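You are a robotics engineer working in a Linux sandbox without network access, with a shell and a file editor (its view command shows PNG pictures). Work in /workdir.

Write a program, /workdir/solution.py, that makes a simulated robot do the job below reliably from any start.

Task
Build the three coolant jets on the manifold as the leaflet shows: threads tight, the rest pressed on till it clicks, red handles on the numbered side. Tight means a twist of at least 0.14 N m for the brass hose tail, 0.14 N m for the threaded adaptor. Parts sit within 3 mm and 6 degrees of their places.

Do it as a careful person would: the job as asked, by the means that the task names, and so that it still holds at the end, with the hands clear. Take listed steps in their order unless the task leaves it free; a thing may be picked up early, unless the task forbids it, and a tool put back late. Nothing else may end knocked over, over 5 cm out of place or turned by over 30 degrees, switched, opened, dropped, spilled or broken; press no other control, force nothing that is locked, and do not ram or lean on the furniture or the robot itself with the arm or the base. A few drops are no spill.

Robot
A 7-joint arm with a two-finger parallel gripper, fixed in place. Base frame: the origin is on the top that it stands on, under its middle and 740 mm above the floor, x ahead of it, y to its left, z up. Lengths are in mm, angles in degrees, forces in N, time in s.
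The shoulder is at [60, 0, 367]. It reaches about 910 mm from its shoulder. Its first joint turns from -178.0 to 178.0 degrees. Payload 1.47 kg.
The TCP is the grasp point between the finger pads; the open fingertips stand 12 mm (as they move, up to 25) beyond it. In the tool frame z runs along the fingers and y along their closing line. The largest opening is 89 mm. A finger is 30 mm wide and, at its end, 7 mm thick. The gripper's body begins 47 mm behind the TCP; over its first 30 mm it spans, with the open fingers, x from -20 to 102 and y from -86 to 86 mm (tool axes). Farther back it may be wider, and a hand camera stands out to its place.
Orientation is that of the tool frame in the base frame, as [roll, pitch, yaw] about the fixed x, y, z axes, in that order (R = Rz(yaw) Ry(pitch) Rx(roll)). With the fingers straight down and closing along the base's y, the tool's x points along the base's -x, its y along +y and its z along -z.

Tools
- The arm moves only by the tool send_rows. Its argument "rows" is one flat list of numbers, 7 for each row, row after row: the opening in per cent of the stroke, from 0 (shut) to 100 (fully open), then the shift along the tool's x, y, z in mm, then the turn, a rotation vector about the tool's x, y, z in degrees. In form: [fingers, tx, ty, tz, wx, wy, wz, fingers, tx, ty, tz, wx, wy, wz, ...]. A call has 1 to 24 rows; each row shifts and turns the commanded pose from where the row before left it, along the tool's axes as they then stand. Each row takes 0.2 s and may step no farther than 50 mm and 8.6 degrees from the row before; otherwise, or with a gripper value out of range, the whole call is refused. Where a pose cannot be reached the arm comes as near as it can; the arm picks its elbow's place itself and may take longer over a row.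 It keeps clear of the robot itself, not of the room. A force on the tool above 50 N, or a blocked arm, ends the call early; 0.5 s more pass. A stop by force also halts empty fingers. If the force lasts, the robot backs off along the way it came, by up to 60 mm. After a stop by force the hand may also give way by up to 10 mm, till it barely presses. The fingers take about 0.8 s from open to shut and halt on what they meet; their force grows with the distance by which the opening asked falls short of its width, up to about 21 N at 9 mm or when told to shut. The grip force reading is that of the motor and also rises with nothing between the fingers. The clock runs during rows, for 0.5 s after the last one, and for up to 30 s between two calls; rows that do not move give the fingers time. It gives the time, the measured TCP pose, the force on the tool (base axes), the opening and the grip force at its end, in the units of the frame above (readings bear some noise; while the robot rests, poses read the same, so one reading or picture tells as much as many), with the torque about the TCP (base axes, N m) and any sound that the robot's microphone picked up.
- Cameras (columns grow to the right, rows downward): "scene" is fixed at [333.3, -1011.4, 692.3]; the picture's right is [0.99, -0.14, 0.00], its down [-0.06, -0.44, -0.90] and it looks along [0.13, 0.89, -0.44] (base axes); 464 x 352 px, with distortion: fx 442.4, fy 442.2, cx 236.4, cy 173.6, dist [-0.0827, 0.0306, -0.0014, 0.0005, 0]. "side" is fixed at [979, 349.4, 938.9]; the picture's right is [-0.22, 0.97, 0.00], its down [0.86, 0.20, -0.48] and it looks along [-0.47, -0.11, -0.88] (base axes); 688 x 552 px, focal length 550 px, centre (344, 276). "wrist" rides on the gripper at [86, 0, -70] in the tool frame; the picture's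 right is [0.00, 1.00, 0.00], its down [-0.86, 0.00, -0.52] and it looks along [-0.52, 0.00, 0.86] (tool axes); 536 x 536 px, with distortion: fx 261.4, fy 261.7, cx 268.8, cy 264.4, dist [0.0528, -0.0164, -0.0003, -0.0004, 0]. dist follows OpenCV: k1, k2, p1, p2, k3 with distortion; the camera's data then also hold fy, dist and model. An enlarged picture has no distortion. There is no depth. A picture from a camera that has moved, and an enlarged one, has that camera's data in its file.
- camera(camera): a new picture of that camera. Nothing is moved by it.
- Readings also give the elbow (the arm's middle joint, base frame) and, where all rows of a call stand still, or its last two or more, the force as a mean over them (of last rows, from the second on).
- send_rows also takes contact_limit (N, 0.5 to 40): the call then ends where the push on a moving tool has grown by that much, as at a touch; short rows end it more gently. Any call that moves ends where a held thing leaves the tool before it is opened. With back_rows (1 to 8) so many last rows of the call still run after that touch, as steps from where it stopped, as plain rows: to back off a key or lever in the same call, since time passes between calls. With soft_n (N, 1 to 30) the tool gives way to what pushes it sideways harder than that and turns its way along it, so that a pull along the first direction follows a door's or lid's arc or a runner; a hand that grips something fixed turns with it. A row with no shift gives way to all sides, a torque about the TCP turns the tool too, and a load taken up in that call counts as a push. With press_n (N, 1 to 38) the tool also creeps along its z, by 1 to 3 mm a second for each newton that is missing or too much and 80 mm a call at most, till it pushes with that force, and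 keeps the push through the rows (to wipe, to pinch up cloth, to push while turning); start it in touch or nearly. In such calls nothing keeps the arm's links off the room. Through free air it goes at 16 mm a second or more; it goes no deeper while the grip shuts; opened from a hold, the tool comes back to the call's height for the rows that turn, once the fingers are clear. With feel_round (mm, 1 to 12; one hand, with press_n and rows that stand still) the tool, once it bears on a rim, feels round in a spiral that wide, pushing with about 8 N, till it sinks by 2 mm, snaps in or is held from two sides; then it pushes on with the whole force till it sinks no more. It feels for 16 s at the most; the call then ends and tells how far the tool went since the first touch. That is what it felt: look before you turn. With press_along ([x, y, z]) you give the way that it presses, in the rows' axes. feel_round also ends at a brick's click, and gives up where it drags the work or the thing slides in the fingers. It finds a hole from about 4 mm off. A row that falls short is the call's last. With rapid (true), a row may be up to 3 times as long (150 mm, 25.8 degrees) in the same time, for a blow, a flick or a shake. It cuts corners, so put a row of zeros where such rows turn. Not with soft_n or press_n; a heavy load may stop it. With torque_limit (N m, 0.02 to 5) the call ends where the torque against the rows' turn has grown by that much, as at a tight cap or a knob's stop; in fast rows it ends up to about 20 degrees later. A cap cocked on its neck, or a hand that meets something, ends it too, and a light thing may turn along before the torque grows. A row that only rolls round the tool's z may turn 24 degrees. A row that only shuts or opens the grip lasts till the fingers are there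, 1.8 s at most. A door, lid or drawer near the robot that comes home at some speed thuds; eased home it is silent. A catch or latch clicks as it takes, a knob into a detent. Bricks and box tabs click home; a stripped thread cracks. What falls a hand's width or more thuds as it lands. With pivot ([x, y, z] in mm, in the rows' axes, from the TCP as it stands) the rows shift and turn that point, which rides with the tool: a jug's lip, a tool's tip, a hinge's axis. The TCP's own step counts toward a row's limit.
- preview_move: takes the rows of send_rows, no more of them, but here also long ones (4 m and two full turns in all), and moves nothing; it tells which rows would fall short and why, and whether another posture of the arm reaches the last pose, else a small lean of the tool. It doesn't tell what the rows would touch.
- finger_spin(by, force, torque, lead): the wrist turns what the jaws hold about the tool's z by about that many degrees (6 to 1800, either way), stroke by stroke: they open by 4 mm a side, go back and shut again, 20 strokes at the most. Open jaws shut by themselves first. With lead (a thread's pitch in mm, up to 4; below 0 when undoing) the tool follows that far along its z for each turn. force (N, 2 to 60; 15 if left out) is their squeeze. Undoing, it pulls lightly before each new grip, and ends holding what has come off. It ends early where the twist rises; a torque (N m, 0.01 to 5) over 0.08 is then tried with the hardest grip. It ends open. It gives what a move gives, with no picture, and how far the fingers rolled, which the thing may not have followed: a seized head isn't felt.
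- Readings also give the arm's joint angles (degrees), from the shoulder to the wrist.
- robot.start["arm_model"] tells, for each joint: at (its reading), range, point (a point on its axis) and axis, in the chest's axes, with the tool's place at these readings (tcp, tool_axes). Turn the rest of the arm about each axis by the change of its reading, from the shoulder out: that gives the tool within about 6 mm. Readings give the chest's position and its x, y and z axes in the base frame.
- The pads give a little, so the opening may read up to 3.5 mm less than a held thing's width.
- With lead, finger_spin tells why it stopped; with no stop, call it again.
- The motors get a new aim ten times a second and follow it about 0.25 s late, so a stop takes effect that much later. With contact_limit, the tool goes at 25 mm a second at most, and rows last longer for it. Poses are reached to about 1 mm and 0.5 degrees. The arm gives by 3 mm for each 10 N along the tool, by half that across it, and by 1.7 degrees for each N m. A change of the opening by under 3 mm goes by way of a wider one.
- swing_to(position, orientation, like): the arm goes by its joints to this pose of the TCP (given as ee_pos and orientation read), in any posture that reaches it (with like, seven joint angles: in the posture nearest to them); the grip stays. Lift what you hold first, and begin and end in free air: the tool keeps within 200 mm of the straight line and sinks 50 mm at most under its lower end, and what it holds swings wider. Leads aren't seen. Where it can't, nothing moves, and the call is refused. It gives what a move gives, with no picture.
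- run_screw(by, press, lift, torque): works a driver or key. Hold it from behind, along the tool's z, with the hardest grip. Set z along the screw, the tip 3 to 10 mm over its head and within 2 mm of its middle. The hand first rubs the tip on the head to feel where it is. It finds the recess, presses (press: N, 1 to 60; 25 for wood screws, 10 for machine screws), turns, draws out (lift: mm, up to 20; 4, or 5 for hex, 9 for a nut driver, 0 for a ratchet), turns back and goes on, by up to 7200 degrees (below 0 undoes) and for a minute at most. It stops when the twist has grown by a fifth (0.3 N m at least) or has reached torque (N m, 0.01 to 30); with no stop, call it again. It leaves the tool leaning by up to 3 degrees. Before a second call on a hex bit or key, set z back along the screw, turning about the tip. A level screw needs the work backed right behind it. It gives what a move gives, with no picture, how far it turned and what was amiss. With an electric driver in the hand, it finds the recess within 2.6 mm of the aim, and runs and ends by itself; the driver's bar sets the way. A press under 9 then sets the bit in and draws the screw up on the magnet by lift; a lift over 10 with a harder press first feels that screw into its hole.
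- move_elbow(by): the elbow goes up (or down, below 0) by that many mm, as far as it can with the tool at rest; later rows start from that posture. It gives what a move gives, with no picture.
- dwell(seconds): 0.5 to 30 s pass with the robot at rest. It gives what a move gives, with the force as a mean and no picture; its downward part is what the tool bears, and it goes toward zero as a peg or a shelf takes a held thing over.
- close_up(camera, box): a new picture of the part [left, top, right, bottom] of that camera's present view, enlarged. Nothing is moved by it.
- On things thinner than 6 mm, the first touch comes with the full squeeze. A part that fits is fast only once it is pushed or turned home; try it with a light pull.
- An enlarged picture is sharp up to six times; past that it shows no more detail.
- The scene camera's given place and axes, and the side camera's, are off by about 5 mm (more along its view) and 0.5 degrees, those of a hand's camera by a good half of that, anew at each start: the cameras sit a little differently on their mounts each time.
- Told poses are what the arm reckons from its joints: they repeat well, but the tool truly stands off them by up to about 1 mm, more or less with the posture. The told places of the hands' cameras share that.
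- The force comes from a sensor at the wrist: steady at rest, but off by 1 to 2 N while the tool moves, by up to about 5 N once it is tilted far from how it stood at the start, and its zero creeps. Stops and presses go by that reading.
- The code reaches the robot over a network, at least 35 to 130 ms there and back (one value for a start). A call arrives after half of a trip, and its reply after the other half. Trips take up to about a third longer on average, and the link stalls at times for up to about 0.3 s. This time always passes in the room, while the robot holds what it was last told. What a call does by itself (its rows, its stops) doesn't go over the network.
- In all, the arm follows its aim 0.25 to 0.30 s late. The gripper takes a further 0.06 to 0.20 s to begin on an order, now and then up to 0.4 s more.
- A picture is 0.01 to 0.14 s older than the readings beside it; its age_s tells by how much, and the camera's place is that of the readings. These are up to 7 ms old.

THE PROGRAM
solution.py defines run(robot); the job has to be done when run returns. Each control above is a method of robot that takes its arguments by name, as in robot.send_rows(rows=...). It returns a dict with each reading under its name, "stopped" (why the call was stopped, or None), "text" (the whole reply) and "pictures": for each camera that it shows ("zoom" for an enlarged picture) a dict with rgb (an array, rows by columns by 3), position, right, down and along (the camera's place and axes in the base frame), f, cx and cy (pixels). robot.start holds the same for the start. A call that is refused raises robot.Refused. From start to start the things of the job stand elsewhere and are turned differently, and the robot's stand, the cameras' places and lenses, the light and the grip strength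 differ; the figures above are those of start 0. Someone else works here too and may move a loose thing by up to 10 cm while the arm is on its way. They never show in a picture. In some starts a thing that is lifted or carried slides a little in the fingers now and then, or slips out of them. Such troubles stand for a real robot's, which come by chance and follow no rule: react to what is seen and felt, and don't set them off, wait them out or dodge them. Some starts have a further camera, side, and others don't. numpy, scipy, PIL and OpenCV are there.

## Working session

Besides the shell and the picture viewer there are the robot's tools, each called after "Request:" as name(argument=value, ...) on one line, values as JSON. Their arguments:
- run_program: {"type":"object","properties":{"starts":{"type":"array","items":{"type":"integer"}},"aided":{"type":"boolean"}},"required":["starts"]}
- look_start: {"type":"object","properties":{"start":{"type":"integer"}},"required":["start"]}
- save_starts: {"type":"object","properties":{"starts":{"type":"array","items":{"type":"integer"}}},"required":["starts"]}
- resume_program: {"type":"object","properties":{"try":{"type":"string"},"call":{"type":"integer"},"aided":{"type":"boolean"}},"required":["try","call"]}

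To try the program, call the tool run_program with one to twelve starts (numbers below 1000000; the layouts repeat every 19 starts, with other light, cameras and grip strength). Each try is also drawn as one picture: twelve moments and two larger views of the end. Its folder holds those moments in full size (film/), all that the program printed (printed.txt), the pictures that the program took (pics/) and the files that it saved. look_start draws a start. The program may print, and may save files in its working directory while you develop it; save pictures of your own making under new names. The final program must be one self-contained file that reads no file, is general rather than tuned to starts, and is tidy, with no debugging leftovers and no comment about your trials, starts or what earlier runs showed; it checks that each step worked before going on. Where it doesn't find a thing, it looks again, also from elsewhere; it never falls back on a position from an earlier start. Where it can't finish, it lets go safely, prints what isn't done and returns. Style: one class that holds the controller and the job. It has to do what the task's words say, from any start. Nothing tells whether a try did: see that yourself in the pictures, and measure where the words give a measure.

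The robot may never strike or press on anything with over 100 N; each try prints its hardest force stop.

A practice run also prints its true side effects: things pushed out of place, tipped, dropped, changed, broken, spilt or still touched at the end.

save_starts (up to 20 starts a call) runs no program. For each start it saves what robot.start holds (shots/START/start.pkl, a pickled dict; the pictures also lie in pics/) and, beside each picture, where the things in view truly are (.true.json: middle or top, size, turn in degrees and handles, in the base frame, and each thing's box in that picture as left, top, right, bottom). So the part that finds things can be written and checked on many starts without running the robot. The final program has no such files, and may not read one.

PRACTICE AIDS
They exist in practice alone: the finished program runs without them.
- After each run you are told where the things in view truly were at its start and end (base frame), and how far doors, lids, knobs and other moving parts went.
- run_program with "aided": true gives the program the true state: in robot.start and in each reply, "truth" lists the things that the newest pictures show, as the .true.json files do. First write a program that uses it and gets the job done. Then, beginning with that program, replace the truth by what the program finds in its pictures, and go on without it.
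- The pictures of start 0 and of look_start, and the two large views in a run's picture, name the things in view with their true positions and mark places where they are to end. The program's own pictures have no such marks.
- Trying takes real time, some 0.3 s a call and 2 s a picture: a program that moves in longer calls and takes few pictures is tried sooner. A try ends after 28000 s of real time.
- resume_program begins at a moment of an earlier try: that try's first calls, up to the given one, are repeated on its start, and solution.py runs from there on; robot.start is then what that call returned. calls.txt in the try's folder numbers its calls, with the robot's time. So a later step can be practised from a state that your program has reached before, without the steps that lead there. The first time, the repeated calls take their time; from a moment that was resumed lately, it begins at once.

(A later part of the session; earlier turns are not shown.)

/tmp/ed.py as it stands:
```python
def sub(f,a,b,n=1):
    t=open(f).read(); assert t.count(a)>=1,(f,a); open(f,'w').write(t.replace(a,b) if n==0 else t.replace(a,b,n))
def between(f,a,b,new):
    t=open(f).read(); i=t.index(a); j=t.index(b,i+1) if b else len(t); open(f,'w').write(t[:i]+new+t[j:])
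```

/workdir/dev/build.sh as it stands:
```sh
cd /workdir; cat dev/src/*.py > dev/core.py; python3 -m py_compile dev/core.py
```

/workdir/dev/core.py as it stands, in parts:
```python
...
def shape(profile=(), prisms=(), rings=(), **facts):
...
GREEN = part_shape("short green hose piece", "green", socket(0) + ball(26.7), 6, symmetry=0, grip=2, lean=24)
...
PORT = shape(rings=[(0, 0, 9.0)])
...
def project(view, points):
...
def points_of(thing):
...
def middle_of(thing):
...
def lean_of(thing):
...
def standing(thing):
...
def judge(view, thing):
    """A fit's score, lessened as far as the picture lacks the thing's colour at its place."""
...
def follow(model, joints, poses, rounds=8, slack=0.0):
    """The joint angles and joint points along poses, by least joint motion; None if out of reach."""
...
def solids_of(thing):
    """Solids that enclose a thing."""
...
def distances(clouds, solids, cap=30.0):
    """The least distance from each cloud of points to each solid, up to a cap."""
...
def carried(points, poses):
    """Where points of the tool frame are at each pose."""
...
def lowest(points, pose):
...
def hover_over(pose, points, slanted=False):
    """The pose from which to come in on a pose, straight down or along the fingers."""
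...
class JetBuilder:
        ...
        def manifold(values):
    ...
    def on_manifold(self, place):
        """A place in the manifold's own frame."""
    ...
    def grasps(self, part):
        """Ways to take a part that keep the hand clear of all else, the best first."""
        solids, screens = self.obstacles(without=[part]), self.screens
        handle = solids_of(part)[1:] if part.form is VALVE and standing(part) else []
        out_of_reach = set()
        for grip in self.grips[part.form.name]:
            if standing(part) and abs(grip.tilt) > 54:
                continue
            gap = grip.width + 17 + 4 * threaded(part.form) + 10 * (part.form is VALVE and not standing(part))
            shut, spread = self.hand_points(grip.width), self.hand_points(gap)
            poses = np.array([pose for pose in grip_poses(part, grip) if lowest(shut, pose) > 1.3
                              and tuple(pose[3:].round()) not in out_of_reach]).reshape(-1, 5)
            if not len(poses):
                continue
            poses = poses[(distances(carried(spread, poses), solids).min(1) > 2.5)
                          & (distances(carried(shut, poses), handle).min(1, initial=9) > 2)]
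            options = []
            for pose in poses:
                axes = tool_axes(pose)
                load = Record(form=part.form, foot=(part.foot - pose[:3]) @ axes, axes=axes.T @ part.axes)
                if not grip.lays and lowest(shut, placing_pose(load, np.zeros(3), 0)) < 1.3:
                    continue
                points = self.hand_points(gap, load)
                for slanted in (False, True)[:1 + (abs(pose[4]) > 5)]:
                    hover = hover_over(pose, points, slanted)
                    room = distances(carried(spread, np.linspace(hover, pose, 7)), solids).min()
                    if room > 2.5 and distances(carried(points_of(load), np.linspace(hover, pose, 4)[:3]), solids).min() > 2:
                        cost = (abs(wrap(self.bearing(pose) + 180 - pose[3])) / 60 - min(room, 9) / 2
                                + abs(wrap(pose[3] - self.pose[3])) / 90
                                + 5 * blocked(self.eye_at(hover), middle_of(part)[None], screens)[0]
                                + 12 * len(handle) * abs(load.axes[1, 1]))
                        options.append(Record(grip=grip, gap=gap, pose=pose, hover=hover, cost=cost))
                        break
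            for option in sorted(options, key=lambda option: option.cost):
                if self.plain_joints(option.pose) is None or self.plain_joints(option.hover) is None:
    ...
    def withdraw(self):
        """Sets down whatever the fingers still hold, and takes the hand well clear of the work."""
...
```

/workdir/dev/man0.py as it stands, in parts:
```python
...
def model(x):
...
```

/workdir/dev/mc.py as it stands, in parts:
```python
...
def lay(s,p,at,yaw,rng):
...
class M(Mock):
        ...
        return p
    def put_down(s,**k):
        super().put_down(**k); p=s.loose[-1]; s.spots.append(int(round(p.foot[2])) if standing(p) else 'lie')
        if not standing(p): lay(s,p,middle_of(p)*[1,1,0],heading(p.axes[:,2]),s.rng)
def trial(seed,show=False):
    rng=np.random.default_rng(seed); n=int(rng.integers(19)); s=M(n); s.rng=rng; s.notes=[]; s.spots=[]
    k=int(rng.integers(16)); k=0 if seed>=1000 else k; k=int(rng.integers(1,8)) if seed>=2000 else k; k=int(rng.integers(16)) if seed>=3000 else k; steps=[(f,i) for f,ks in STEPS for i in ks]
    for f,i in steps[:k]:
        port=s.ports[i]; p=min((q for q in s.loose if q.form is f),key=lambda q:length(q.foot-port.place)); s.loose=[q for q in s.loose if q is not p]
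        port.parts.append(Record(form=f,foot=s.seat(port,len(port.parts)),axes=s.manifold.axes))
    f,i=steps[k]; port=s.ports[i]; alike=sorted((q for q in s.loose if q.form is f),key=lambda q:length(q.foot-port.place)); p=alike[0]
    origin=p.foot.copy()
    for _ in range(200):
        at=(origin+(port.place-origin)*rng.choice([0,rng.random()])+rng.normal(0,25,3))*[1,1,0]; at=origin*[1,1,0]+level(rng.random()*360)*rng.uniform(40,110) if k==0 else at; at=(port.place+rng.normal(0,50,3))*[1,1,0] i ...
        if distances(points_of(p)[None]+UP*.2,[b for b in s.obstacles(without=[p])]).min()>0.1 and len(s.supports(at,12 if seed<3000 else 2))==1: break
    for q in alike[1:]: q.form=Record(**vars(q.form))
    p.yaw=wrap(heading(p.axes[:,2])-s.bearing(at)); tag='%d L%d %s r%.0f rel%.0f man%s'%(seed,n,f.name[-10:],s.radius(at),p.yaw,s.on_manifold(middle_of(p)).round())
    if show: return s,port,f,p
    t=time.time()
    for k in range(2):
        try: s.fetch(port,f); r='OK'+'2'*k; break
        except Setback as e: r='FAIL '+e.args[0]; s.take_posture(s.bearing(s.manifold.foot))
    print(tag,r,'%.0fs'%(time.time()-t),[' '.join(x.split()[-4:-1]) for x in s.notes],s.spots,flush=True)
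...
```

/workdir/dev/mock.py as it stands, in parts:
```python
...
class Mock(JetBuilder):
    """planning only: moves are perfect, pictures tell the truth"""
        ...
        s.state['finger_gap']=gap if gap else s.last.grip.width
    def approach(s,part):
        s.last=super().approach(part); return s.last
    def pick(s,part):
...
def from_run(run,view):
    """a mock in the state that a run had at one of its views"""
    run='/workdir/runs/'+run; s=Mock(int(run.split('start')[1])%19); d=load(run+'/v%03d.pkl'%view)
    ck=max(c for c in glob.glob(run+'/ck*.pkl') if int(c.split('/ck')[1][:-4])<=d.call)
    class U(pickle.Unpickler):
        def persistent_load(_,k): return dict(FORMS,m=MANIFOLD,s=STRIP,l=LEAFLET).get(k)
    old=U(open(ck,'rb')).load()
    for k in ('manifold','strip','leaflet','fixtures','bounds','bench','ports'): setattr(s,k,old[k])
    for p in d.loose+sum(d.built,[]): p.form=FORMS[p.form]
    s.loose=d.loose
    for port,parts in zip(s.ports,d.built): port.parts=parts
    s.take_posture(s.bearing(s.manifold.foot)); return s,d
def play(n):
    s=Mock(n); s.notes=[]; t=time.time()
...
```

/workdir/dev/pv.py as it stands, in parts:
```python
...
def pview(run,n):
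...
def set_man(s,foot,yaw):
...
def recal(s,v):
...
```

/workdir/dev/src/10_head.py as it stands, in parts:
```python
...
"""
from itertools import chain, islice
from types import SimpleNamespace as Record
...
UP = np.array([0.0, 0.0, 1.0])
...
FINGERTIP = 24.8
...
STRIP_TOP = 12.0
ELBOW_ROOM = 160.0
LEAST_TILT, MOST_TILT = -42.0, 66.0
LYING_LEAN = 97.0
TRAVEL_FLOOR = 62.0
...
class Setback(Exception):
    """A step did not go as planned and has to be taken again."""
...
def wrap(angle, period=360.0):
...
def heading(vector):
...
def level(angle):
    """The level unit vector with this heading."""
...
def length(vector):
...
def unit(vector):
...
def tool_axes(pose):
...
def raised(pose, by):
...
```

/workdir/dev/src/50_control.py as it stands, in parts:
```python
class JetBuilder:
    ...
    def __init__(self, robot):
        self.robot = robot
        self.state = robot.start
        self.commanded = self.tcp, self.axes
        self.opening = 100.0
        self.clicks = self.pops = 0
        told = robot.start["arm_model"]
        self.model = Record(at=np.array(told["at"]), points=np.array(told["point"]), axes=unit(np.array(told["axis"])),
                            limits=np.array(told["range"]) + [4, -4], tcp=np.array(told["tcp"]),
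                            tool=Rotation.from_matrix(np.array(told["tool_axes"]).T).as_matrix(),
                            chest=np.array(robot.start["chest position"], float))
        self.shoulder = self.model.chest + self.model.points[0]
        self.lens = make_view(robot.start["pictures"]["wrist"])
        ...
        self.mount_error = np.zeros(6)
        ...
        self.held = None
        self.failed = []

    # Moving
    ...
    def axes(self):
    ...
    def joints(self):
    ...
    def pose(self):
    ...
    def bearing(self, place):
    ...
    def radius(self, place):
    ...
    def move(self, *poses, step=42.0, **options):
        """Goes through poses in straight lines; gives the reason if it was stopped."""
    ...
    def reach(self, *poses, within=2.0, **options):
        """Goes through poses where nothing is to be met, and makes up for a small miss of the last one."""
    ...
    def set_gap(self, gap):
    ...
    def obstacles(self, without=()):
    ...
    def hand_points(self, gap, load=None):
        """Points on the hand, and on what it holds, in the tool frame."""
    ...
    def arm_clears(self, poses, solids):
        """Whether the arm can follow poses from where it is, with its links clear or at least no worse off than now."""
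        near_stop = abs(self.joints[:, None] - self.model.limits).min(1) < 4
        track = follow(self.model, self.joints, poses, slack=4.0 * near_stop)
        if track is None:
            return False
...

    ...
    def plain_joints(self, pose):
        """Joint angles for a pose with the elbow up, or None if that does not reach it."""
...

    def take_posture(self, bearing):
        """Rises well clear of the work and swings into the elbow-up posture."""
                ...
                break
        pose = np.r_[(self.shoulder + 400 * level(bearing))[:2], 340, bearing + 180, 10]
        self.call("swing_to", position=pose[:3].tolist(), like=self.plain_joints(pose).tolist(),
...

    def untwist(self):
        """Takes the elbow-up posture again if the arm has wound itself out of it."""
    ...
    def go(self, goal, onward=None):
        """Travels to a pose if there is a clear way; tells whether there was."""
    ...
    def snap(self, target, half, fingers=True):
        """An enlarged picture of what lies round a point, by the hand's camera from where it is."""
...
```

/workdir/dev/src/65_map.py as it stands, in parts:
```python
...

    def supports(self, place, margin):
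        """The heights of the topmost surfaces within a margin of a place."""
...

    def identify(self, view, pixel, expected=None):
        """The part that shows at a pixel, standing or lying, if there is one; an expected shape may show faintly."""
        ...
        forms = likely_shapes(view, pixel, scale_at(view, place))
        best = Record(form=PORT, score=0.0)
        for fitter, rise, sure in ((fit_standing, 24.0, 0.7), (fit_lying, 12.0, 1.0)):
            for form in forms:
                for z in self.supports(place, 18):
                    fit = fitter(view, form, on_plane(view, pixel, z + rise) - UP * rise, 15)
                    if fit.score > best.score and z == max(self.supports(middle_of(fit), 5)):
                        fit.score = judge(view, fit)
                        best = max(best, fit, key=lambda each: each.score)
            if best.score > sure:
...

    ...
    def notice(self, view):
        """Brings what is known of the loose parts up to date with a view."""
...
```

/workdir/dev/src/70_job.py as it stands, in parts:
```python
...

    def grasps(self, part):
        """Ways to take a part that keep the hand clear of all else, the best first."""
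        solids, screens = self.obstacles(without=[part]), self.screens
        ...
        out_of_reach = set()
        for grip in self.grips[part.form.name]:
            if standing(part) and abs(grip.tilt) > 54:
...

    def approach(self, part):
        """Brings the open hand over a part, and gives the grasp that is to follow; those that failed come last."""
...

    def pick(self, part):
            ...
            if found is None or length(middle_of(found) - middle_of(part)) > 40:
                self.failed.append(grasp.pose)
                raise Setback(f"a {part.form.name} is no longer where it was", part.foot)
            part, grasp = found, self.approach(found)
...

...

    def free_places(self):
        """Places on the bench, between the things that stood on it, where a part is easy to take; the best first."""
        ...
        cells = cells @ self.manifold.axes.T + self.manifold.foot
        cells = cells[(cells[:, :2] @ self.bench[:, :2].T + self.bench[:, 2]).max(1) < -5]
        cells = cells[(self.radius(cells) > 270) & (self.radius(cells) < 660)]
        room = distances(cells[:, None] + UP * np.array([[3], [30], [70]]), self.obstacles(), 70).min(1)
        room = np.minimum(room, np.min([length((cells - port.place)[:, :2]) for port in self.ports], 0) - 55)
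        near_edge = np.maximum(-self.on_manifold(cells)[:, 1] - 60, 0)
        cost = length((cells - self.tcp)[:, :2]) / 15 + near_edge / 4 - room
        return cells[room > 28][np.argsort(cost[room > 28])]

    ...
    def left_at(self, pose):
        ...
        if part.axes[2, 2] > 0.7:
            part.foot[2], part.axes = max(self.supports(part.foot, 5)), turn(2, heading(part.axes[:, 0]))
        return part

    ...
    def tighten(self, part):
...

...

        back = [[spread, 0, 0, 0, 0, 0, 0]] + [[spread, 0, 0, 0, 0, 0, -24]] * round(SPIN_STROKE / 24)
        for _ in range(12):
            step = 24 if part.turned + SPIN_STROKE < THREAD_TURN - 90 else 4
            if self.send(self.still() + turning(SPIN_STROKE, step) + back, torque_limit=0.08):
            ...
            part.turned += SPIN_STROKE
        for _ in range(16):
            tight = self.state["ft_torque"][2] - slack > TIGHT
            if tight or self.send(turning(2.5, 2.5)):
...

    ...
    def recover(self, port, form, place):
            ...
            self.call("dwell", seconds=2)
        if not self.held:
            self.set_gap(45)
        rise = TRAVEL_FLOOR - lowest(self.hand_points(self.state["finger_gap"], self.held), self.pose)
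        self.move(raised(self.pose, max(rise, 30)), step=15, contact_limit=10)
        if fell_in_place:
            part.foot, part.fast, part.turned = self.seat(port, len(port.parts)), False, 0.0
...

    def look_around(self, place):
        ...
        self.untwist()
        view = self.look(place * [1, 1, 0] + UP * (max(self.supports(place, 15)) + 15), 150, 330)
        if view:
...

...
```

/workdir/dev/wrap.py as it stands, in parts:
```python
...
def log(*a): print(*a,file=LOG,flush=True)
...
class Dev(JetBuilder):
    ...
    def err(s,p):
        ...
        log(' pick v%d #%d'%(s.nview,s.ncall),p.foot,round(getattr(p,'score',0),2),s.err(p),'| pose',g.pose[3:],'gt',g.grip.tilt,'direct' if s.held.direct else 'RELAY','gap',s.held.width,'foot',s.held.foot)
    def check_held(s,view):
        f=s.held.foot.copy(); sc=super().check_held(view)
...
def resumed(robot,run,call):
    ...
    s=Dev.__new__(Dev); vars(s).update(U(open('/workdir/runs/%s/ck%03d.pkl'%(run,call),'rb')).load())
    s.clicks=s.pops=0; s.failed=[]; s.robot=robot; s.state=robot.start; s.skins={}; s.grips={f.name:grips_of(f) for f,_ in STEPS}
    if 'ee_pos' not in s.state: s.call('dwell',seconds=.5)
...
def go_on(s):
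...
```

```bash
cd /workdir/dev; cat > /tmp/e2.py <<'E'
import sys; sys.path.insert(0,'/tmp')
from ed import *
sub('src/10_head.py','ELBOW_ROOM = 160.0\n','ELBOW_ROOM = 160.0\nMOST_BEND = 174.0\n')
f='src/50_control.py'
sub(f,'''        self.shoulder = self.model.chest''','''        self.model.limits[3, 1] = min(self.model.limits[3, 1], MOST_BEND)
        self.shoulder = self.model.chest''')
sub(f,'''        near_stop = abs(self.joints[:, None] - self.model.limits).min(1) < 4
        track = follow(self.model, self.joints, poses, slack=4.0 * near_stop)
''','''        beyond = np.maximum(self.model.limits[:, 0] - self.joints, self.joints - self.model.limits[:, 1])
        track = follow(self.model, self.joints, poses, slack=np.maximum(beyond + 1.5, 0))
''')
between(f,'    def take_posture(self, bearing):','        pose = np.r_[(self.shoulder + 400','''    def rise(self, height):
        """Takes the hand up toward a height, and if it can, away from the arm's own column."""
        start = self.pose
        outward = [np.r_[self.shoulder + max(self.radius(start), 360) * level(self.bearing(start) + by), start[3] + by, start[4]]
                   for by in (0, -25, 25, -50, 50)]
        for z in np.linspace(height, start[2], 4)[:3] if start[2] < height - 10 else ():
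            if any(self.go(np.r_[pose[:2], z, pose[3:]]) for pose in [*outward, start]):
                break

    def take_posture(self, bearing):
        """Rises well clear of the work and swings into the elbow-up posture."""
        self.rise(max([200] + [part.foot[2] + 170 for part in self.built]))
''')
f='src/65_map.py'
between(f,'    def supports(self, place, margin):','    def identify(','''    def ground(self, places, margin=0.0):
        """The height of what lies under places, with the manifold and the strip taken wider by a margin."""
        heights = np.zeros(np.shape(places)[:-1])
        for thing in filter(None, (self.manifold, self.strip)):
            own = (places - thing.foot) @ thing.axes
            for corners, _, high in thing.form.prisms:
                heights = np.maximum(heights, high * (abs(own[..., :2]) < corners.max(0) + margin).all(-1))
        return heights

    def rests(self, part):
        """Whether a part neither floats over what lies under it nor sinks into it."""
        points = points_of(part)
        return (points[:, 2] - self.ground(points, 3)).min() < 3 and (points[:, 2] - self.ground(points, -3)).min() > -3

''')
sub(f,'''        best = Record(form=PORT, score=0.0)
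''','''        heights = np.unique(self.ground(place + level(np.arange(0, 360, 30)) * np.array([0, 9, 18])[:, None, None]))
        best = Record(form=PORT, score=0.0)
''')
sub(f,'for z in self.supports(place, 18):','for z in heights:')
sub(f,'''                    if fit.score > best.score and z == max(self.supports(middle_of(fit), 5)):
                        fit.score = judge(view, fit)
''','''                    if fit.score > best.score:
                        fit.score = judge(view, fit) * (1.0 if self.rests(fit) else 0.75)
''')
f='src/70_job.py'
sub(f,'max(self.supports(part.foot, 5))','self.ground(part.foot, 5)')
sub(f,'(max(self.supports(place, 15)) + 15)','(self.ground(place, 15) + 15)')
sub(f,'''    def grasps(self, part):
        """Ways to take a part that keep the hand clear of all else, the best first."""''','''    def grasps(self, part, grips=None):
        """Ways to take a part that keep the hand clear of all else, the best first."""''')
sub(f,'for grip in self.grips[part.form.name]:','for grip in grips or self.grips[part.form.name]:')
between(f,'    def approach(self, part):','        self.failed.append(grasp.pose)\n        self.reach(grasp.pose','''    def approach(self, part, planned=None):
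        """Brings the open hand over a part, and gives the grasp that is to follow.

        Grasps with the hand as in a planned one come first, those that have failed last.
        """
        alike = (grasp for grasp in (self.grasps(part) if planned else ())
                 if (abs(wrap(grasp.pose - planned.pose))[3:] < [31, 13]).all() and grasp.grip.cost < planned.grip.cost + 3)
        untried = (grasp for grasp in self.grasps(part)
                   if not any((abs(wrap(grasp.pose - pose)) < [20, 20, 20, 25, 12]).all() for pose in self.failed))
        for grasp in chain(islice(alike, 3), islice(untried, 40), islice(self.grasps(part), 10 * bool(self.failed))):
            if abs(self.state["finger_gap"] - grasp.gap) > 3:
                self.set_gap(grasp.gap)
            if self.go(grasp.hover, grasp.pose):
                return grasp
        raise Setback(f"no way was found to take a {part.form.name}", part.foot)

    def pick(self, part):
        """Takes a loose part, after a last look at it from close by; one that keeps showing from afar only is taken as seen."""
        self.untwist()
        grasp = self.approach(part)
        for _ in range(3):
            view = self.snap(middle_of(part), 60)
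            self.notice(view)
            alike = [other for other in self.loose if other.form is part.form]
            found = min(alike, key=lambda other: length(middle_of(other) - middle_of(part)), default=None)
            if found is None or length(middle_of(found) - middle_of(part)) > 40:
                if len(self.failed) >= 3:
                    break
                self.failed.append(grasp.pose)
                raise Setback(f"a {part.form.name} is no longer where it was", part.foot)
            part, grasp = found, self.approach(found, grasp)
            if length(self.tcp - view.tcp) < 25 and (self.axes.T @ view.tool).trace() > 2.7:
                break
''')
sub(f,'''        cost = length((cells - self.tcp)[:, :2]) / 15 + near_edge / 4 - room
''','''        near_column = np.maximum(340 - self.radius(cells), 0)
        cost = length((cells - self.tcp)[:, :2]) / 15 + (near_edge + near_column) / 4 - room
''')
E
python /tmp/e2.py; sh build.sh; grep -n "supports" src/*.py *.py | grep -v "^core\|^pure" | cut -c1-140
```

```text
mc.py:6:    p.foot=at-p.axes[:,2]*p.form.height/2; p.foot[2]+=max(s.supports(at,0.1))-points_of(p)[:,2].min()
mc.py:24:        if distances(points_of(p)[None]+UP*.2,[b for b in s.obstacles(without=[p])]).min()>0.1 and len(s.supports(at,12 if seed<300
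t_211.py:5:    place=on_plane(v,px,24.); print(n,d,[f.name for f in likely_shapes(v,px,scale_at(v,place))],s.supports(place,18))
t_211.py:8:        f=fit_lying(v,GREEN,on_plane(v,px,z+12)-UP*12,15); print('   z',z,middle_of(f),round(lean_of(f)),round(heading(f.axes[:,2
```

```bash
cd /workdir/dev; cat > /tmp/e3.py <<'E'
import sys; sys.path.insert(0,'/tmp')
from ed import *
f='src/70_job.py'
sub(f,'''        alike = (grasp for grasp in (self.grasps(part) if planned else ())
                 if (abs(wrap(grasp.pose - planned.pose))[3:] < [31, 13]).all() and grasp.grip.cost < planned.grip.cost + 3)
''','''        alike = (grasp for grasp in self.grasps(part, planned.grip.cost + 3 if planned else 0)
                 if (abs(wrap(grasp.pose - planned.pose))[3:] < [31, 13]).all())
''')
sub(f,'def grasps(self, part, grips=None):','def grasps(self, part, dearest=np.inf):')
sub(f,'''        for grip in grips or self.grips[part.form.name]:
            if standing(part) and abs(grip.tilt) > 54:
''','''        for grip in self.grips[part.form.name]:
            if grip.cost > dearest or standing(part) and abs(grip.tilt) > 54:
''')
sub('mc.py','max(s.supports(at,0.1))','s.ground(at,0.1)')
sub('mc.py','len(s.supports(at,12 if seed<3000 else 2))==1','s.ground(at,12 if seed<3000 else 2)==s.ground(at,-12 if seed<3000 else -2)')
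for g in ('wrap.py','mock.py'):
    t=open(g).read().replace('def approach(s,part):','def approach(s,part,*a):').replace('super().approach(part)','super().approach(part,*a)'); open(g,'w').write(t)
E
python /tmp/e3.py; sh build.sh; cat > t_211.py <<'E'
from pv import *
s=Mock(2); set_man(s,(445,-200,0),0); ims=[]
for n in (474,478,483,486,495,504,512,520):
    v=pview('033_start211',n); d=recal(s,v); px=project(v,np.array([608,-204,15.]))
    f=s.identify(v,px,GREEN); print(n,'   ->',f and (middle_of(f),round(lean_of(f)),round(f.score,2),s.rests(f)))
E
python t_211.py; (python mock.py 0 1 2 3 4 5 6 7 8 9 > /tmp/mk_a.txt 2>&1 &); timeout 500 python mock.py 10 11 12 13 14 15 16 17 18 > /tmp/mk_b.txt 2>&1; sleep 10; cat /tmp/mk_[ab].txt | grep -o "^[0-9]* [A-Z]* [0-9]*s\|Trying[^']*" | tr '\n' '|'; grep "^1[23] " /tmp/mk_b.txt
```

```text
474    -> (array([ 607.8, -204.4,   14.4]), 116, 0.74, np.True_)
478    -> (array([ 607.7, -203.8,   15. ]), 120, 0.63, np.True_)
483    -> (array([ 608. , -204.5,   14.3]), 115, 0.74, np.True_)
486    -> (array([ 608.2, -203.8,   15.2]), 121, 0.75, np.True_)
495    -> (array([ 606.8, -203.3,   15.1]), 121, 0.58, np.True_)
504    -> (array([ 607.8, -203.7,   15. ]), 120, 0.63, np.True_)
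512    -> (array([ 607.3, -203.9,   15. ]), 120, 0.63, np.True_)
520    -> (array([ 607.8, -203.8,   15.1]), 120, 0.61, np.True_)
0 OK 9s|1 OK 6s|2 OK 4s|3 OK 4s|4 OK 7s|5 OK 5s|6 OK 8s|7 OK 6s|8 OK 9s|9 OK 4s|10 OK 6s|11 OK 9s|12 OK 12s|13 OK 7s|14 OK 5s|15 OK 7s|16 OK 6s|17 OK 13s|18 OK 9s|12 OK 12s ['POSTURE', 'adaptor r189 gt-24 t-24 0s', 't valve r227 gt12 t12 1s', 't valve r149 gt-24 t-24 2s', 't valve r245 gt12 t12 0s', 'e piece r168 gt-24 t-24 1s', 'e piece r166 gt-24 t-24 2s', 'e piece r765 gt24 t24 1s']
13 OK 7s ['adaptor r226 gt-12 t-12 0s', 'POSTURE', 't valve r771 gt24 t24 1s', 'e piece r223 gt-12 t-12 1s', 'e piece r123 gt-34 t-34 1s', ' nozzle r177 gt-24 t-24 1s', ' nozzle r103 gt-34 t-34 0s']
```

```bash
cd /workdir/dev; sed -e 's/gap = grip.width + 17 + 4 \* threaded(part.form) + 10 \* /gap = grip.width + 8 + 4 * threaded(part.form) + 10 * /; s/solids).min(1) > 2.5)/solids).min(1) > 1.2)/; s/if room > 2.5 and/if room > 1.2 and/' core.py > /tmp/core_t.py; diff core.py /tmp/core_t.py | wc -l; cp core.py /tmp/core_keep.py; cp /tmp/core_t.py core.py; python mc.py 3001 3003 3004 3008 3017 3021 3046 3057 3060 3063 2030 2057 2061 2062 2077 1011 | cut -c1-150; cp /tmp/core_keep.py core.py
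```

```text
12
3001 L6 low nozzle r447 rel-48 man[ 49. -58.   9.] FAIL no way was found to take a yellow nozzle 1s ['', ''] []
3003 L18 low nozzle r455 rel-5 man[ 31. -62.   9.] OK 2s ['r437 gt-24 t-24', 'r438 gt94 t-12'] ['lie', 0]
3004 L6 low nozzle r455 rel-32 man[73. -2. 45.] FAIL no way was found to take a yellow nozzle 2s ['', ''] []
3008 L15 low nozzle r520 rel46 man[112. -49.   9.] FAIL no way was found to take a yellow nozzle 1s ['', ''] []
3017 L4 low nozzle r414 rel156 man[55. 14. 45.] FAIL no way was found to take a yellow nozzle 2s ['', ''] []
3021 L10  hose tail r426 rel66 man[-41. -40.  14.] FAIL no way was found to take a brass hose tail 1s ['', ''] []
3046 L6 hose piece r443 rel129 man[64. 13. 49.] OK 4s ['r460 gt60 t-30'] [0]
3057 L3 lant valve r443 rel14 man[-37. -59.  12.] OK 3s ['r419 gt-42 t-42', '', 'r352 gt70 t-23'] ['lie', 0]
3060 L3 hose piece r511 rel-49 man[ 69. -12.  48.] OK2 226s ['r501 gt60 t-39', ''] [0]
3063 L13 low nozzle r387 rel-139 man[  1. -14.  45.] FAIL no way was found to take a yellow nozzle 2s ['', ''] []
2030 L1 ed adaptor r440 rel70 man[-15. -52.  14.] OK 3s ['r434 gt90 t0', 'r469 gt60 t-30'] ['lie', 0]
2057 L12 lant valve r137 rel3 man[-220.   93.   12.] FAIL no way was found to take a coolant valve 1s ['', ''] []
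2061 L4 lant valve r358 rel34 man[ 8. 50. 12.] FAIL no way was found to take a coolant valve 1s ['', ''] []
2062 L17 lant valve r128 rel-178 man[-261.  -33.   12.] FAIL no way was found to take a coolant valve 1s ['', ''] []
2077 L17 lant valve r172 rel-150 man[-221.  -51.   12.] FAIL no way was found to take a coolant valve 1s ['', ''] []
1011 L5  hose tail r138 rel62 man[-318.   85.   14.] FAIL no way was found to take a brass hose tail 3s ['', ''] []
```

```bash
cd /workdir/dev; cat > /tmp/e4.py <<'E'
import sys; sys.path.insert(0,'/tmp')
from ed import *
f='src/70_job.py'
sub(f,'''        untried = (grasp for grasp in self.grasps(part)
                   if not any((abs(wrap(grasp.pose - pose)) < [20, 20, 20, 25, 12]).all() for pose in self.failed))
''','''        untried = (grasp for grasp in self.grasps(part) if not self.has_failed(grasp.pose))
''')
sub(f,'''        raise Setback(f"no way was found to take a {part.form.name}", part.foot)
''','''        self.misses += 1
        raise Setback(f"no way was found to take a {part.form.name}", self.shove(part) if self.misses > 1 else part.foot)

    def has_failed(self, pose):
        return any((abs(wrap(pose - other)) < [20, 20, 20, 25, 12]).all() for other in self.failed)

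    def shoves(self, part):
        """Ways to push a part toward open bench with the shut fingers, as first and last poses, the best first."""
        solids, shut, middle = self.obstacles(without=[part]), self.hand_points(0), middle_of(part)
        ways, steps = level(heading(self.manifold.axes[:, 0]) + np.arange(0, 360, 15)), np.arange(0, 161, 10)
        paths = middle + ways[:, None] * steps[:, None]
        room = distances(paths.reshape(-1, 1, 3), solids, 45).min(1).reshape(paths.shape[:2])
        free = np.logical_and.accumulate(room > min(room[0, 0], 14) - 3, axis=1) & (steps >= 30)
        worth = room - steps / 15 - self.awkwardness(paths) - 2 * np.maximum(self.off_bench(paths), 0) - 1e3 * ~free
        for k in np.argsort(-worth.max(1))[:free.any(1).sum()]:
            slides = np.r_[ways[k], 0, 0] * np.arange(-55, steps[worth[k].argmax()], 5)[:, None]
            for below, tilt, by in product((7, 3, -2), (0, 15, -15, 30, -30, 42, -42), (90, -90, 0, 180)):
                pose = np.r_[middle, heading(ways[k]) + by, tilt]
                pose[:3] -= tool_axes(pose)[:, 2] * FINGERTIP
                track = raised(pose, max(middle[2] - below, 2.5) - lowest(shut, pose)) + slides
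                touch = (distances(carried(shut, track[:12]), solids_of(part)).min(1) < 4).argmax()
                track = track[max(touch - 1, 0):]
                track = track[np.logical_and.accumulate(distances(carried(shut, track), solids).min(1) > 2)]
                if touch and len(track) > 6:
                    ends = np.vstack([np.linspace(hover_over(end, shut), end, 7) for end in track[[0, -1]]])
                    if distances(carried(shut, ends), solids).min() > 2 and not self.has_failed(track[0]):
                        yield track[0], track[-1]

    def shove(self, part):
        """Pushes a part that offers no grasp out of its corner; gives the place where it should then be."""
        self.set_gap(0)
        for first, last in islice(self.shoves(part), 40):
            if self.plain_joints(last) is not None and self.go(hover_over(first, self.hand_points(0)), first):
                self.failed.append(first)
                self.reach(first, step=10, contact_limit=5)
                self.move(last, step=5, contact_limit=4)
                part.foot = part.foot + (self.tcp - first[:3]) * [1, 1, 0]
                self.move(np.r_[self.tcp - 3 * unit(last - first)[:3], last[3:]])
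                break
        return part.foot
''')
sub(f,'''        self.failed = []
''','''        self.failed, self.misses = [], 0
''')
sub(f,'''        cells = cells[(cells[:, :2] @ self.bench[:, :2].T + self.bench[:, 2]).max(1) < -5]
        cells = cells[(self.radius(cells) > 270) & (self.radius(cells) < 660)]
''','''        cells = cells[(self.off_bench(cells) < -5) & (self.radius(cells) > 270) & (self.radius(cells) < 660)]
''')
between(f,'        near_edge = np.maximum','        return cells[room > 28]','''        cost = length((cells - self.tcp)[:, :2]) / 15 + self.awkwardness(cells) - room
''')
sub(f,'''    def free_places(self):''','''    def off_bench(self, places):
        """How far places lie outside the area that is known to be bench."""
        return (places[..., :2] @ self.bench[:, :2].T + self.bench[:, 2]).max(-1)

    def awkwardness(self, places):
        """A cost for places that lie toward the bench's front edge or the arm's own column."""
        return (np.maximum(-self.on_manifold(places)[..., 1] - 60, 0) + np.maximum(340 - self.radius(places), 0)) / 4

    def free_places(self):''')
sub(f,'''        if not self.held:
            self.set_gap(45)
        rise = TRAVEL_FLOOR - lowest(self.hand_points(self.state["finger_gap"], self.held), self.pose)
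        self.move(raised(self.pose, max(rise, 30)), step=15, contact_limit=10)
''','''        if self.holding and not (self.held or self.opening):
            self.let_loose()
        rise = TRAVEL_FLOOR - lowest(self.hand_points(self.state["finger_gap"], self.held), self.pose)
        self.move(raised(self.pose, max(rise, 30)), step=15, contact_limit=10)
        if not self.held:
            self.set_gap(45)
'''.replace('self.let_loose()','self.set_gap(self.state["finger_gap"] + 16)'))
sub(f,'''        for _ in range(12):
            try:''','''        for _ in range(16):
            try:''')
sub('src/50_control.py','''        self.failed = []
''','''        self.failed, self.misses = [], 0
''')
sub('src/10_head.py','import chain, islice','import chain, islice, product')
sub('wrap.py','s.failed=[];','s.failed=[]; s.misses=0;')
sub('wrap.py','''    def check_held(s,view):''','''    def shove(s,part):
        a=middle_of(part); r=super().shove(part); log(' shove #%d'%s.ncall,s.on_manifold(a),'->',s.on_manifold(middle_of(part)),'pose',s.pose); return r
    def check_held(s,view):''')
sub('mc.py','''    def put_down(s,**k):''','''    def shove(s,p):
        a=middle_of(p).copy(); t=time.time(); super().shove(p); b=middle_of(p)*[1,1,0]; s.spots.append('shove%s t%d %.0fs'%((s.on_manifold(b)-s.on_manifold(a))[:2].round(),s.pose[4],time.time()-t))
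        if length((b-a)[:2])<1: return p.foot
        y=heading(p.axes[:,2])
        for _ in range(200):
            lay(s,p,b+s.rng.normal(0,5,3)*[1,1,0],y+s.rng.normal(0,35),s.rng)
            if distances(points_of(p)[None]+UP*.2,s.obstacles(without=[p])).min()>0.1: break
        return p.foot
    def put_down(s,**k):''')
sub('mc.py','for k in range(2):\n        try','for k in range(7):\n        try')
sub('mc.py',"r='OK'+'2'*k","r='OK%d'%k")
E
python /tmp/e4.py; sh build.sh; (timeout 500 python mc.py 3001 3003 3004 3008 3017 3021 3046 3057 > /tmp/mc_a.txt 2>&1 &); timeout 500 python mc.py 3063 2030 2057 2061 2062 2077 1011 > /tmp/mc_b.txt 2>&1; sleep 15; cat /tmp/mc_[ab].txt | sed "s/\[\('', \)*/[/" | cut -c1-260
```

```text
Traceback (most recent call last):
  File "/workdir/dev/mc.py", line 42, in <module>
    for seed in (range(*map(int,sys.argv[1].split(':'))) if ':' in sys.argv[1] else map(int,sys.argv[1:])): trial(seed)
                                                                                                            ~~~~~^^^^^^
  File "/workdir/dev/mc.py", line 38, in trial
    try: s.fetch(port,f); r='OK%d'%k; break
         ~~~~~~~^^^^^^^^
  File "/workdir/dev/core.py", line 1596, in fetch
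    self.pick(part or min(alike, key=lambda other: length((other.foot - port.place)[:2])))
    ~~~~~~~~~^^^^^^^^^^^^^^^^^^^^^^^^^^^^^^^^^^^^^^^^^^^^^^^^^^^^^^^^^^^^^^^^^^^^^^^^^^^^^
  File "/workdir/dev/mock.py", line 57, in pick
    t=time.time(); super().pick(part); g=s.last
                   ~~~~~~~~~~~~^^^^^^
  File "/workdir/dev/core.py", line 1426, in pick
    grasp = self.approach(part)
  File "/workdir/dev/mock.py", line 55, in approach
    s.last=super().approach(part,*a); return s.last
           ~~~~~~~~~~~~~~~~^^^^^^^^^
  File "/workdir/dev/core.py", line 1383, in approach
    raise Setback(f"no way was found to take a {part.form.name}", self.shove(part) if self.misses > 1 else part.foot)
                                                                  ~~~~~~~~~~^^^^^^
  File "/workdir/dev/mc.py", line 12, in shove
    a=middle_of(p).copy(); t=time.time(); super().shove(p); b=middle_of(p)*[1,1,0]; s.spots.append('shove%s t%d %.0fs'%((s.on_manifold(b)-s.on_manifold(a))[:2].round(),s.pose[4],time.time()-t))
                                          ~~~~~~~~~~~~~^^^
  File "/workdir/dev/core.py", line 1412, in shove
    self.set_gap(0)
    ~~~~~~~~~~~~^^^
  File "/workdir/dev/mock.py", line 53, in set_gap
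    s.state['finger_gap']=gap if gap else s.last.grip.width
                                          ^^^^^^
AttributeError: 'M' object has no attribute 'last'
Traceback (most recent call last):
  File "/workdir/dev/mc.py", line 42, in <module>
    for seed in (range(*map(int,sys.argv[1].split(':'))) if ':' in sys.argv[1] else map(int,sys.argv[1:])): trial(seed)
                                                                                                            ~~~~~^^^^^^
  File "/workdir/dev/mc.py", line 38, in trial
    try: s.fetch(port,f); r='OK%d'%k; break
         ~~~~~~~^^^^^^^^
  File "/workdir/dev/core.py", line 1596, in fetch
    self.pick(part or min(alike, key=lambda other: length((other.foot - port.place)[:2])))
    ~~~~~~~~~^^^^^^^^^^^^^^^^^^^^^^^^^^^^^^^^^^^^^^^^^^^^^^^^^^^^^^^^^^^^^^^^^^^^^^^^^^^^^
  File "/workdir/dev/mock.py", line 57, in pick
    t=time.time(); super().pick(part); g=s.last
                   ~~~~~~~~~~~~^^^^^^
  File "/workdir/dev/core.py", line 1426, in pick
    grasp = self.approach(part)
  File "/workdir/dev/mock.py", line 55, in approach
    s.last=super().approach(part,*a); return s.last
           ~~~~~~~~~~~~~~~~^^^^^^^^^
  File "/workdir/dev/core.py", line 1383, in approach
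    raise Setback(f"no way was found to take a {part.form.name}", self.shove(part) if self.misses > 1 else part.foot)
                                                                  ~~~~~~~~~~^^^^^^
  File "/workdir/dev/mc.py", line 12, in shove
    a=middle_of(p).copy(); t=time.time(); super().shove(p); b=middle_of(p)*[1,1,0]; s.spots.append('shove%s t%d %.0fs'%((s.on_manifold(b)-s.on_manifold(a))[:2].round(),s.pose[4],time.time()-t))
                                          ~~~~~~~~~~~~~^^^
  File "/workdir/dev/core.py", line 1412, in shove
    self.set_gap(0)
    ~~~~~~~~~~~~^^^
  File "/workdir/dev/mock.py", line 53, in set_gap
    s.state['finger_gap']=gap if gap else s.last.grip.width
                                          ^^^^^^
AttributeError: 'M' object has no attribute 'last'
```

```bash
cd /workdir/dev; python - <<'E'
import sys; sys.path.insert(0,'/tmp')
from ed import *
sub('mock.py',"s.state['finger_gap']=gap if gap else s.last.grip.width","s.state['finger_gap']=gap if gap or sys._getframe(1).f_code.co_name=='shove' else s.last.grip.width")
sub('mc.py',"s.take_posture(s.bearing(s.manifold.foot))\n    print","s.take_posture(s.bearing(s.manifold.foot)); s.set_gap(45)\n    print")
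E
(timeout 500 python mc.py 3001 3003 3004 3008 3017 3021 3046 3057 > /tmp/mc_a.txt 2>&1 &); timeout 500 python mc.py 3063 2030 2057 2061 2062 2077 1011 > /tmp/mc_b.txt 2>&1; sleep 15; cat /tmp/mc_[ab].txt | sed "s/\[\('', \)*/[/" | cut -c1-260 | tail -20
```

```text
3001 L6 low nozzle r447 rel-48 man[ 49. -58.   9.] OK2 2s ['', '', 'r620 gt-90 t16', '', 'r618 gt94 t-12', ''] ['shove[180.   0.] t-15 0s', 'lie', 0]
3003 L18 low nozzle r455 rel-5 man[ 31. -62.   9.] OK2 4s ['', '', 'r625 gt94 t-12', ''] ['shove[190.   0.] t-30 3s', 0]
3004 L6 low nozzle r455 rel-32 man[73. -2. 45.] OK3 22s ['', '', '', 'r597 gt94 t-12', ''] ['shove[ 0. 30.] t30 0s', 'shove[155.   0.] t-42 17s', 0]
3008 L15 low nozzle r520 rel46 man[112. -49.   9.] OK2 2s ['', '', 'r628 gt94 t-12', ''] ['shove[125.  -0.] t-15 0s', 0]
3017 L4 low nozzle r414 rel156 man[55. 14. 45.] FAIL no way was found to take a yellow nozzle 56s ['', '', '', '', '', '', ''] ['shove[  8. -29.] t-29 18s', 'shove[-0. 30.] t-15 0s', 'shove[ -8. -29.] t-15 14s', 'shove[ 0. 35.] t14 0s', 'shove[ -9. -34.] t29 1
3021 L10  hose tail r426 rel66 man[-41. -40.  14.] OK3 9s ['', '', '', 'r381 gt0 t0', 'r640 gt-34 t58'] ['shove[0. 0.] t41 2s', 'shove[-77. -21.] t-42 3s', 'lie', 0]
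3046 L6 hose piece r443 rel129 man[64. 13. 49.] OK2 9s ['', '', 'r464 gt0 t0', '', 'r439 gt70 t-20', ''] ['shove[ 0. 30.] t42 0s', 'lie', 0]
3057 L3 lant valve r443 rel14 man[-37. -59.  12.] OK2 2s ['', '', 'r284 gt54 t-39'] ['shove[-205.    0.] t0 0s', 0]
3063 L13 low nozzle r387 rel-139 man[  1. -14.  45.] OK6 46s ['', '', '', '', '', '', 'r475 gt94 t-12', ''] ['shove[-0. 30.] t14 0s', 'shove[ -8. -29.] t-14 14s', 'shove[-0. 40.] t29 0s', 'shove[60. -0.] t-30 16s', 'shove[-164.   44.] t-29 7s', 0]
2030 L1 ed adaptor r440 rel70 man[-15. -52.  14.] OK2 3s ['', '', 'r489 gt0 t0', 'r647 gt-34 t56'] ['shove[65. -0.] t0 0s', 'lie', 0]
2057 L12 lant valve r137 rel3 man[-220.   93.   12.] FAIL no way was found to take a coolant valve 145s ['', '', '', '', '', '', ''] ['shove[0. 0.] t10 23s', 'shove[0. 0.] t10 24s', 'shove[0. 0.] t10 23s', 'shove[0. 0.] t10 23s', 'shove[0. 0.] t10 24s', 'shove
2061 L4 lant valve r358 rel34 man[ 8. 50. 12.] OK3 8s ['', '', '', 'r469 gt0 t0', 'r419 gt78 t-15', ''] ['shove[48. 13.] t14 3s', 'shove[74. 42.] t14 1s', 'lie', 0]
2062 L17 lant valve r128 rel-178 man[-261.  -33.   12.] OK2 6s ['', '', 'r238 gt-34 t-34', 'r383 gt78 t-15'] ['shove[ 60. -60.] t-42 3s', 'lie', 0]
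2077 L17 lant valve r172 rel-150 man[-221.  -51.   12.] OK2 4s ['', '', 'r206 gt-24 t-24', 'r353 gt78 t-15', ''] ['shove[22. 39.] t-30 0s', 'lie', 0]
1011 L5  hose tail r138 rel62 man[-318.   85.   14.] FAIL no way was found to take a brass hose tail 121s ['', '', '', '', '', '', ''] ['shove[0. 0.] t10 19s', 'shove[0. 0.] t10 19s', 'shove[0. 0.] t10 20s', 'shove[0. 0.] t10 20s', 'shove[0. 0.] t10 19s', 'sho
```

```bash
cd /workdir/dev; cat sol_inj.py | head -50; ls ../runs/032_start114/ck* ../runs/032_start119/ck* | tr '\n' ' '; grep "==" ../runs/032_start119/log.txt | cut -c1-60
```

```text
import sys
sys.path.insert(0,'/workdir/dev')
from wrap import *
class Inj(Dev):
    """practice only: makes faults on purpose to try the recovery steps"""
    done=()
    def once(s,key):
        if key in s.done: return False
        s.done+=(key,); log(' INJECT',key); return True
    def mount_on(s,port):
        n=[p is port for p in s.ports].index(True); f=s.held.form
        if n==1 and not threaded(f) and s.once('drop '+f.name):
            for place in s.free_places()[::3]:
                pose=np.r_[place+UP*85,s.bearing(place)+180+(len(s.done)*37%120-60),66]
                if s.radius(place)>480 and distances(carried(s.hand_points(40),pose[None]),s.obstacles()).min()>15 and s.go(pose): break
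            else: log('no drop place'); s.n=n; return super().mount_on(port)
            s.set_gap(45); s.set_gap(0); s.move(s.pose)
        s.n=n; super().mount_on(port)
    def press_on(s,seated):
        f=s.held.form
        if s.n==2 and (f is GREY or f is NOZZLE) and s.once('perch '+f.name): s.move(raised(seated,6),step=1.5,contact_limit=2); return
        super().press_on(seated)
        if s.n==2 and f is VALVE and s.once('turn'): s.move(s.pose+[0,0,0,-25,0],step=2); log('  torque',s.state['ft_torque'])
        if s.n==3 and not f.symmetry and s.once('bend '+f.name):
            p=s.pose; s.move(np.r_[p[:3]+level(p[3]+(90 if f is GREEN else 0))*(7 if f is GREY else 4),p[3],10*(f is not GREEN)],step=2); log('  force',s.state['ft_force'],s.state['ft_torque'])
    def straighten(s,part,seat,askew):
        log('  straighten askew %.1f lean %.1f'%(askew,lean_of(part))); super().straighten(part,seat,askew)
    def tighten(s,part):
        t=s.state['time']; r=super().tighten(part); log('  tighten',r,part.turned,'%.0fs'%(s.state['time']-t)); return r
def run(robot):
    s=Inj(robot); t=time.time()
    s.run()
    log('real',time.time()-t,'sim',s.state['time'])
../runs/032_start114/ck040.pkl ../runs/032_start114/ck091.pkl ../runs/032_start114/ck134.pkl ../runs/032_start114/ck189.pkl ../runs/032_start114/ck243.pkl ../runs/032_start114/ck267.pkl ../runs/032_start114/ck307.pkl ../runs/032_start114/ck337.pkl ../runs/032_start114/ck362.pkl ../runs/032_start114/ck408.pkl ../runs/032_start114/ck450.pkl ../runs/032_start114/ck474.pkl ../runs/032_start114/ck498.pkl ../runs/032_start114/ck537.pkl ../runs/032_start114/ck566.pkl ../runs/032_start114/ck596.pkl ../runs/032_start119/ck067.pkl ../runs/032_start119/ck106.pkl ../runs/032_start119/ck159.pkl ../runs/032_start119/ck199.pkl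 ../runs/032_start119/ck236.pkl ../runs/032_start119/ck260.pkl ../runs/032_start119/ck308.pkl ../runs/032_start119/ck332.pkl ../runs/032_start119/ck357.pkl ../runs/032_start119/ck381.pkl ../runs/032_start119/ck406.pkl ../runs/032_start119/ck430.pkl ../runs/032_start119/ck470.pkl ../runs/032_start119/ck509.pkl ../runs/032_start119/ck540.pkl ../runs/032_start119/ck571.pkl == brass hose tail 0 #67 t=317 real=1332
== threaded adaptor 1 #106 t=414 real=1434
== threaded adaptor 2 #159 t=506 real=1533
== threaded adaptor 3 #199 t=587 real=1635
== coolant valve 1 #236 t=663 real=1716
== coolant valve 2 #260 t=701 real=1781
== coolant valve 3 #308 t=805 real=1972
== long grey hose piece 1 #332 t=840 real=2024
== long grey hose piece 2 #357 t=873 real=2068
== long grey hose piece 3 #381 t=904 real=2106
== short green hose piece 1 #406 t=937 real=2146
== short green hose piece 2 #430 t=977 real=2211
== short green hose piece 3 #470 t=1054 real=2344
== yellow nozzle 1 #509 t=1134 real=2505
== yellow nozzle 2 #540 t=1178 real=2568
== yellow nozzle 3 #571 t=1216 real=2610
```

```bash
cd /workdir; cat > solution.py <<'E'
import sys
sys.path.insert(0,'/workdir/dev')
from wrap import *
import wrap
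SPOTS=[(20,-57),(-40,-55),(70,-50),(0,45),(40,-58),(-70,-56),(100,-48)]
class Inj(Dev):
    done=(); force_shove=False
    def mount_on(s,port):
        n=[p is port for p in s.ports].index(True); key=(s.held.form.name,n)
        if key not in s.done:
            k=len(s.done); s.done+=(key,); at=s.manifold.foot+s.manifold.axes@[*SPOTS[k%7],0]
            pts=s.hand_points(45,s.held); ok=False
            for z in (45,55,70,90):
                for tilt in (-42,54,42,-34):
                    for yaw in s.bearing(at)+180+np.array([40,-40,70,-70,20,-20,100,-100,130,-130]):
                        pose=np.r_[at+UP*z,yaw,tilt]; pose[:3]-=tool_axes(pose)@middle_of(s.held)
                        hv=hover_over(pose,pts)
                        if distances(carried(pts,np.linspace(hv,pose,5)),s.obstacles()).min()>6 and s.go(hv,pose): ok=True; break
                    if ok: break
                if ok: break
            log(' INJECT',key,ok,pose)
            if ok:
                s.reach(pose,step=10); s.set_gap(42); h,s.held=s.held,None; s.reach(hv,step=15); s.held=h; s.force_shove=True; s.misses=0; s.set_gap(0); s.move(s.pose)
        super().mount_on(port)
    def grasps(s,part,*a):
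        if s.force_shove and not standing(part) and not s.held:
            log('  natural grasp:',next(super().grasps(part),None) is not None); return iter(())
        return super().grasps(part,*a)
    def shove(s,part):
        s.force_shove=False; log('  before',s.err(part),round(lean_of(part))); return super().shove(part)
    def pick(s,part):
        super().pick(part)
def run(robot):
    wrap.Dev=Inj
    s=resumed(robot,'032_start119',381); s.model.limits[3,1]=MOST_BEND; go_on(s); s.withdraw()
E
```

```text
(no output)
```

Request:
resume_program(try="032_start119", call=381, aided=true)

```text
start 119: the program ran to its end; ended at 2667 s after 749 calls; force stops 0; side effects: none; picture: runs/035_start119/film.png
truly, at the start (base frame, mm): brass hose tail middle [209.0, -180.0, 23.0], turned -61.0 degrees; threaded adaptor middle [456.0, -126.0, 18.0], turned -99.0 degrees; threaded adaptor middle [764.0, -131.0, 18.0], turned -49.0 degrees; threaded adaptor middle [517.0, -120.0, 18.0], turned -158.0 degrees; coolant valve middle [120.0, -300.0, 25.0], turned 4.0 degrees; coolant valve middle [145.0, -183.0, 25.0], turned -72.0 degrees; coolant valve middle [281.0, -364.0, 25.0], turned -84.0 degrees; long grey hose piece middle [399.0, -369.0, 26.0], turned 138.0 degrees; long grey hose piece middle [218.0, -383.0, 26.0], turned 172.0 degrees; long grey hose piece middle [335.0, -108.0, 26.0], turned -152.0 degrees; short green hose piece middle [862.0, -149.0, 16.0], turned 73.0 degrees; short green hose piece middle [635.0, -239.0, 16.0], turned -8.0 degrees; short green hose piece middle [702.0, -354.0, 16.0], turned 18.0 degrees; yellow nozzle middle [732.0, -267.0, 19.0], turned -140.0 degrees; yellow nozzle middle [528.0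, -372.0, 19.0], turned 160.0 degrees; yellow nozzle middle [585.0, -108.0, 19.0], turned -171.0 degrees
truly, at the end (base frame, mm): brass hose tail middle [340.0, -200.0, 49.0], turned 12.0 degrees; threaded adaptor middle [410.0, -200.0, 44.0], turned -50.0 degrees; threaded adaptor middle [550.0, -200.0, 44.0], turned 13.0 degrees; threaded adaptor middle [480.0, -200.0, 44.0], turned -108.0 degrees; coolant valve middle [550.0, -205.0, 76.0], turned -1.0 degrees; coolant valve middle [480.0, -205.0, 76.0], turned 0.0 degrees; coolant valve middle [410.0, -204.0, 76.0], turned 0.0 degrees; long grey hose piece middle [480.0, -200.0, 116.0], turned 93.0 degrees; long grey hose piece middle [550.0, -200.0, 116.0], turned -33.0 degrees; long grey hose piece middle [410.0, -200.0, 116.0], turned 148.0 degrees; short green hose piece middle [550.0, -200.0, 147.0], turned 99.0 degrees; short green hose piece middle [410.0, -200.0, 147.0], turned -61.0 degrees; short green hose piece middle [480.0, -200.0, 147.0], turned -119.0 degrees; yellow nozzle middle [480.0, -200.0, 172.0], turned 140.0 degrees; yellow nozzle middle [410.0, -200.0, 171.0], turned 100.0 degrees; yellow nozzle middle [550.0, -200.0, 171.0], turned -50.0 degrees
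```

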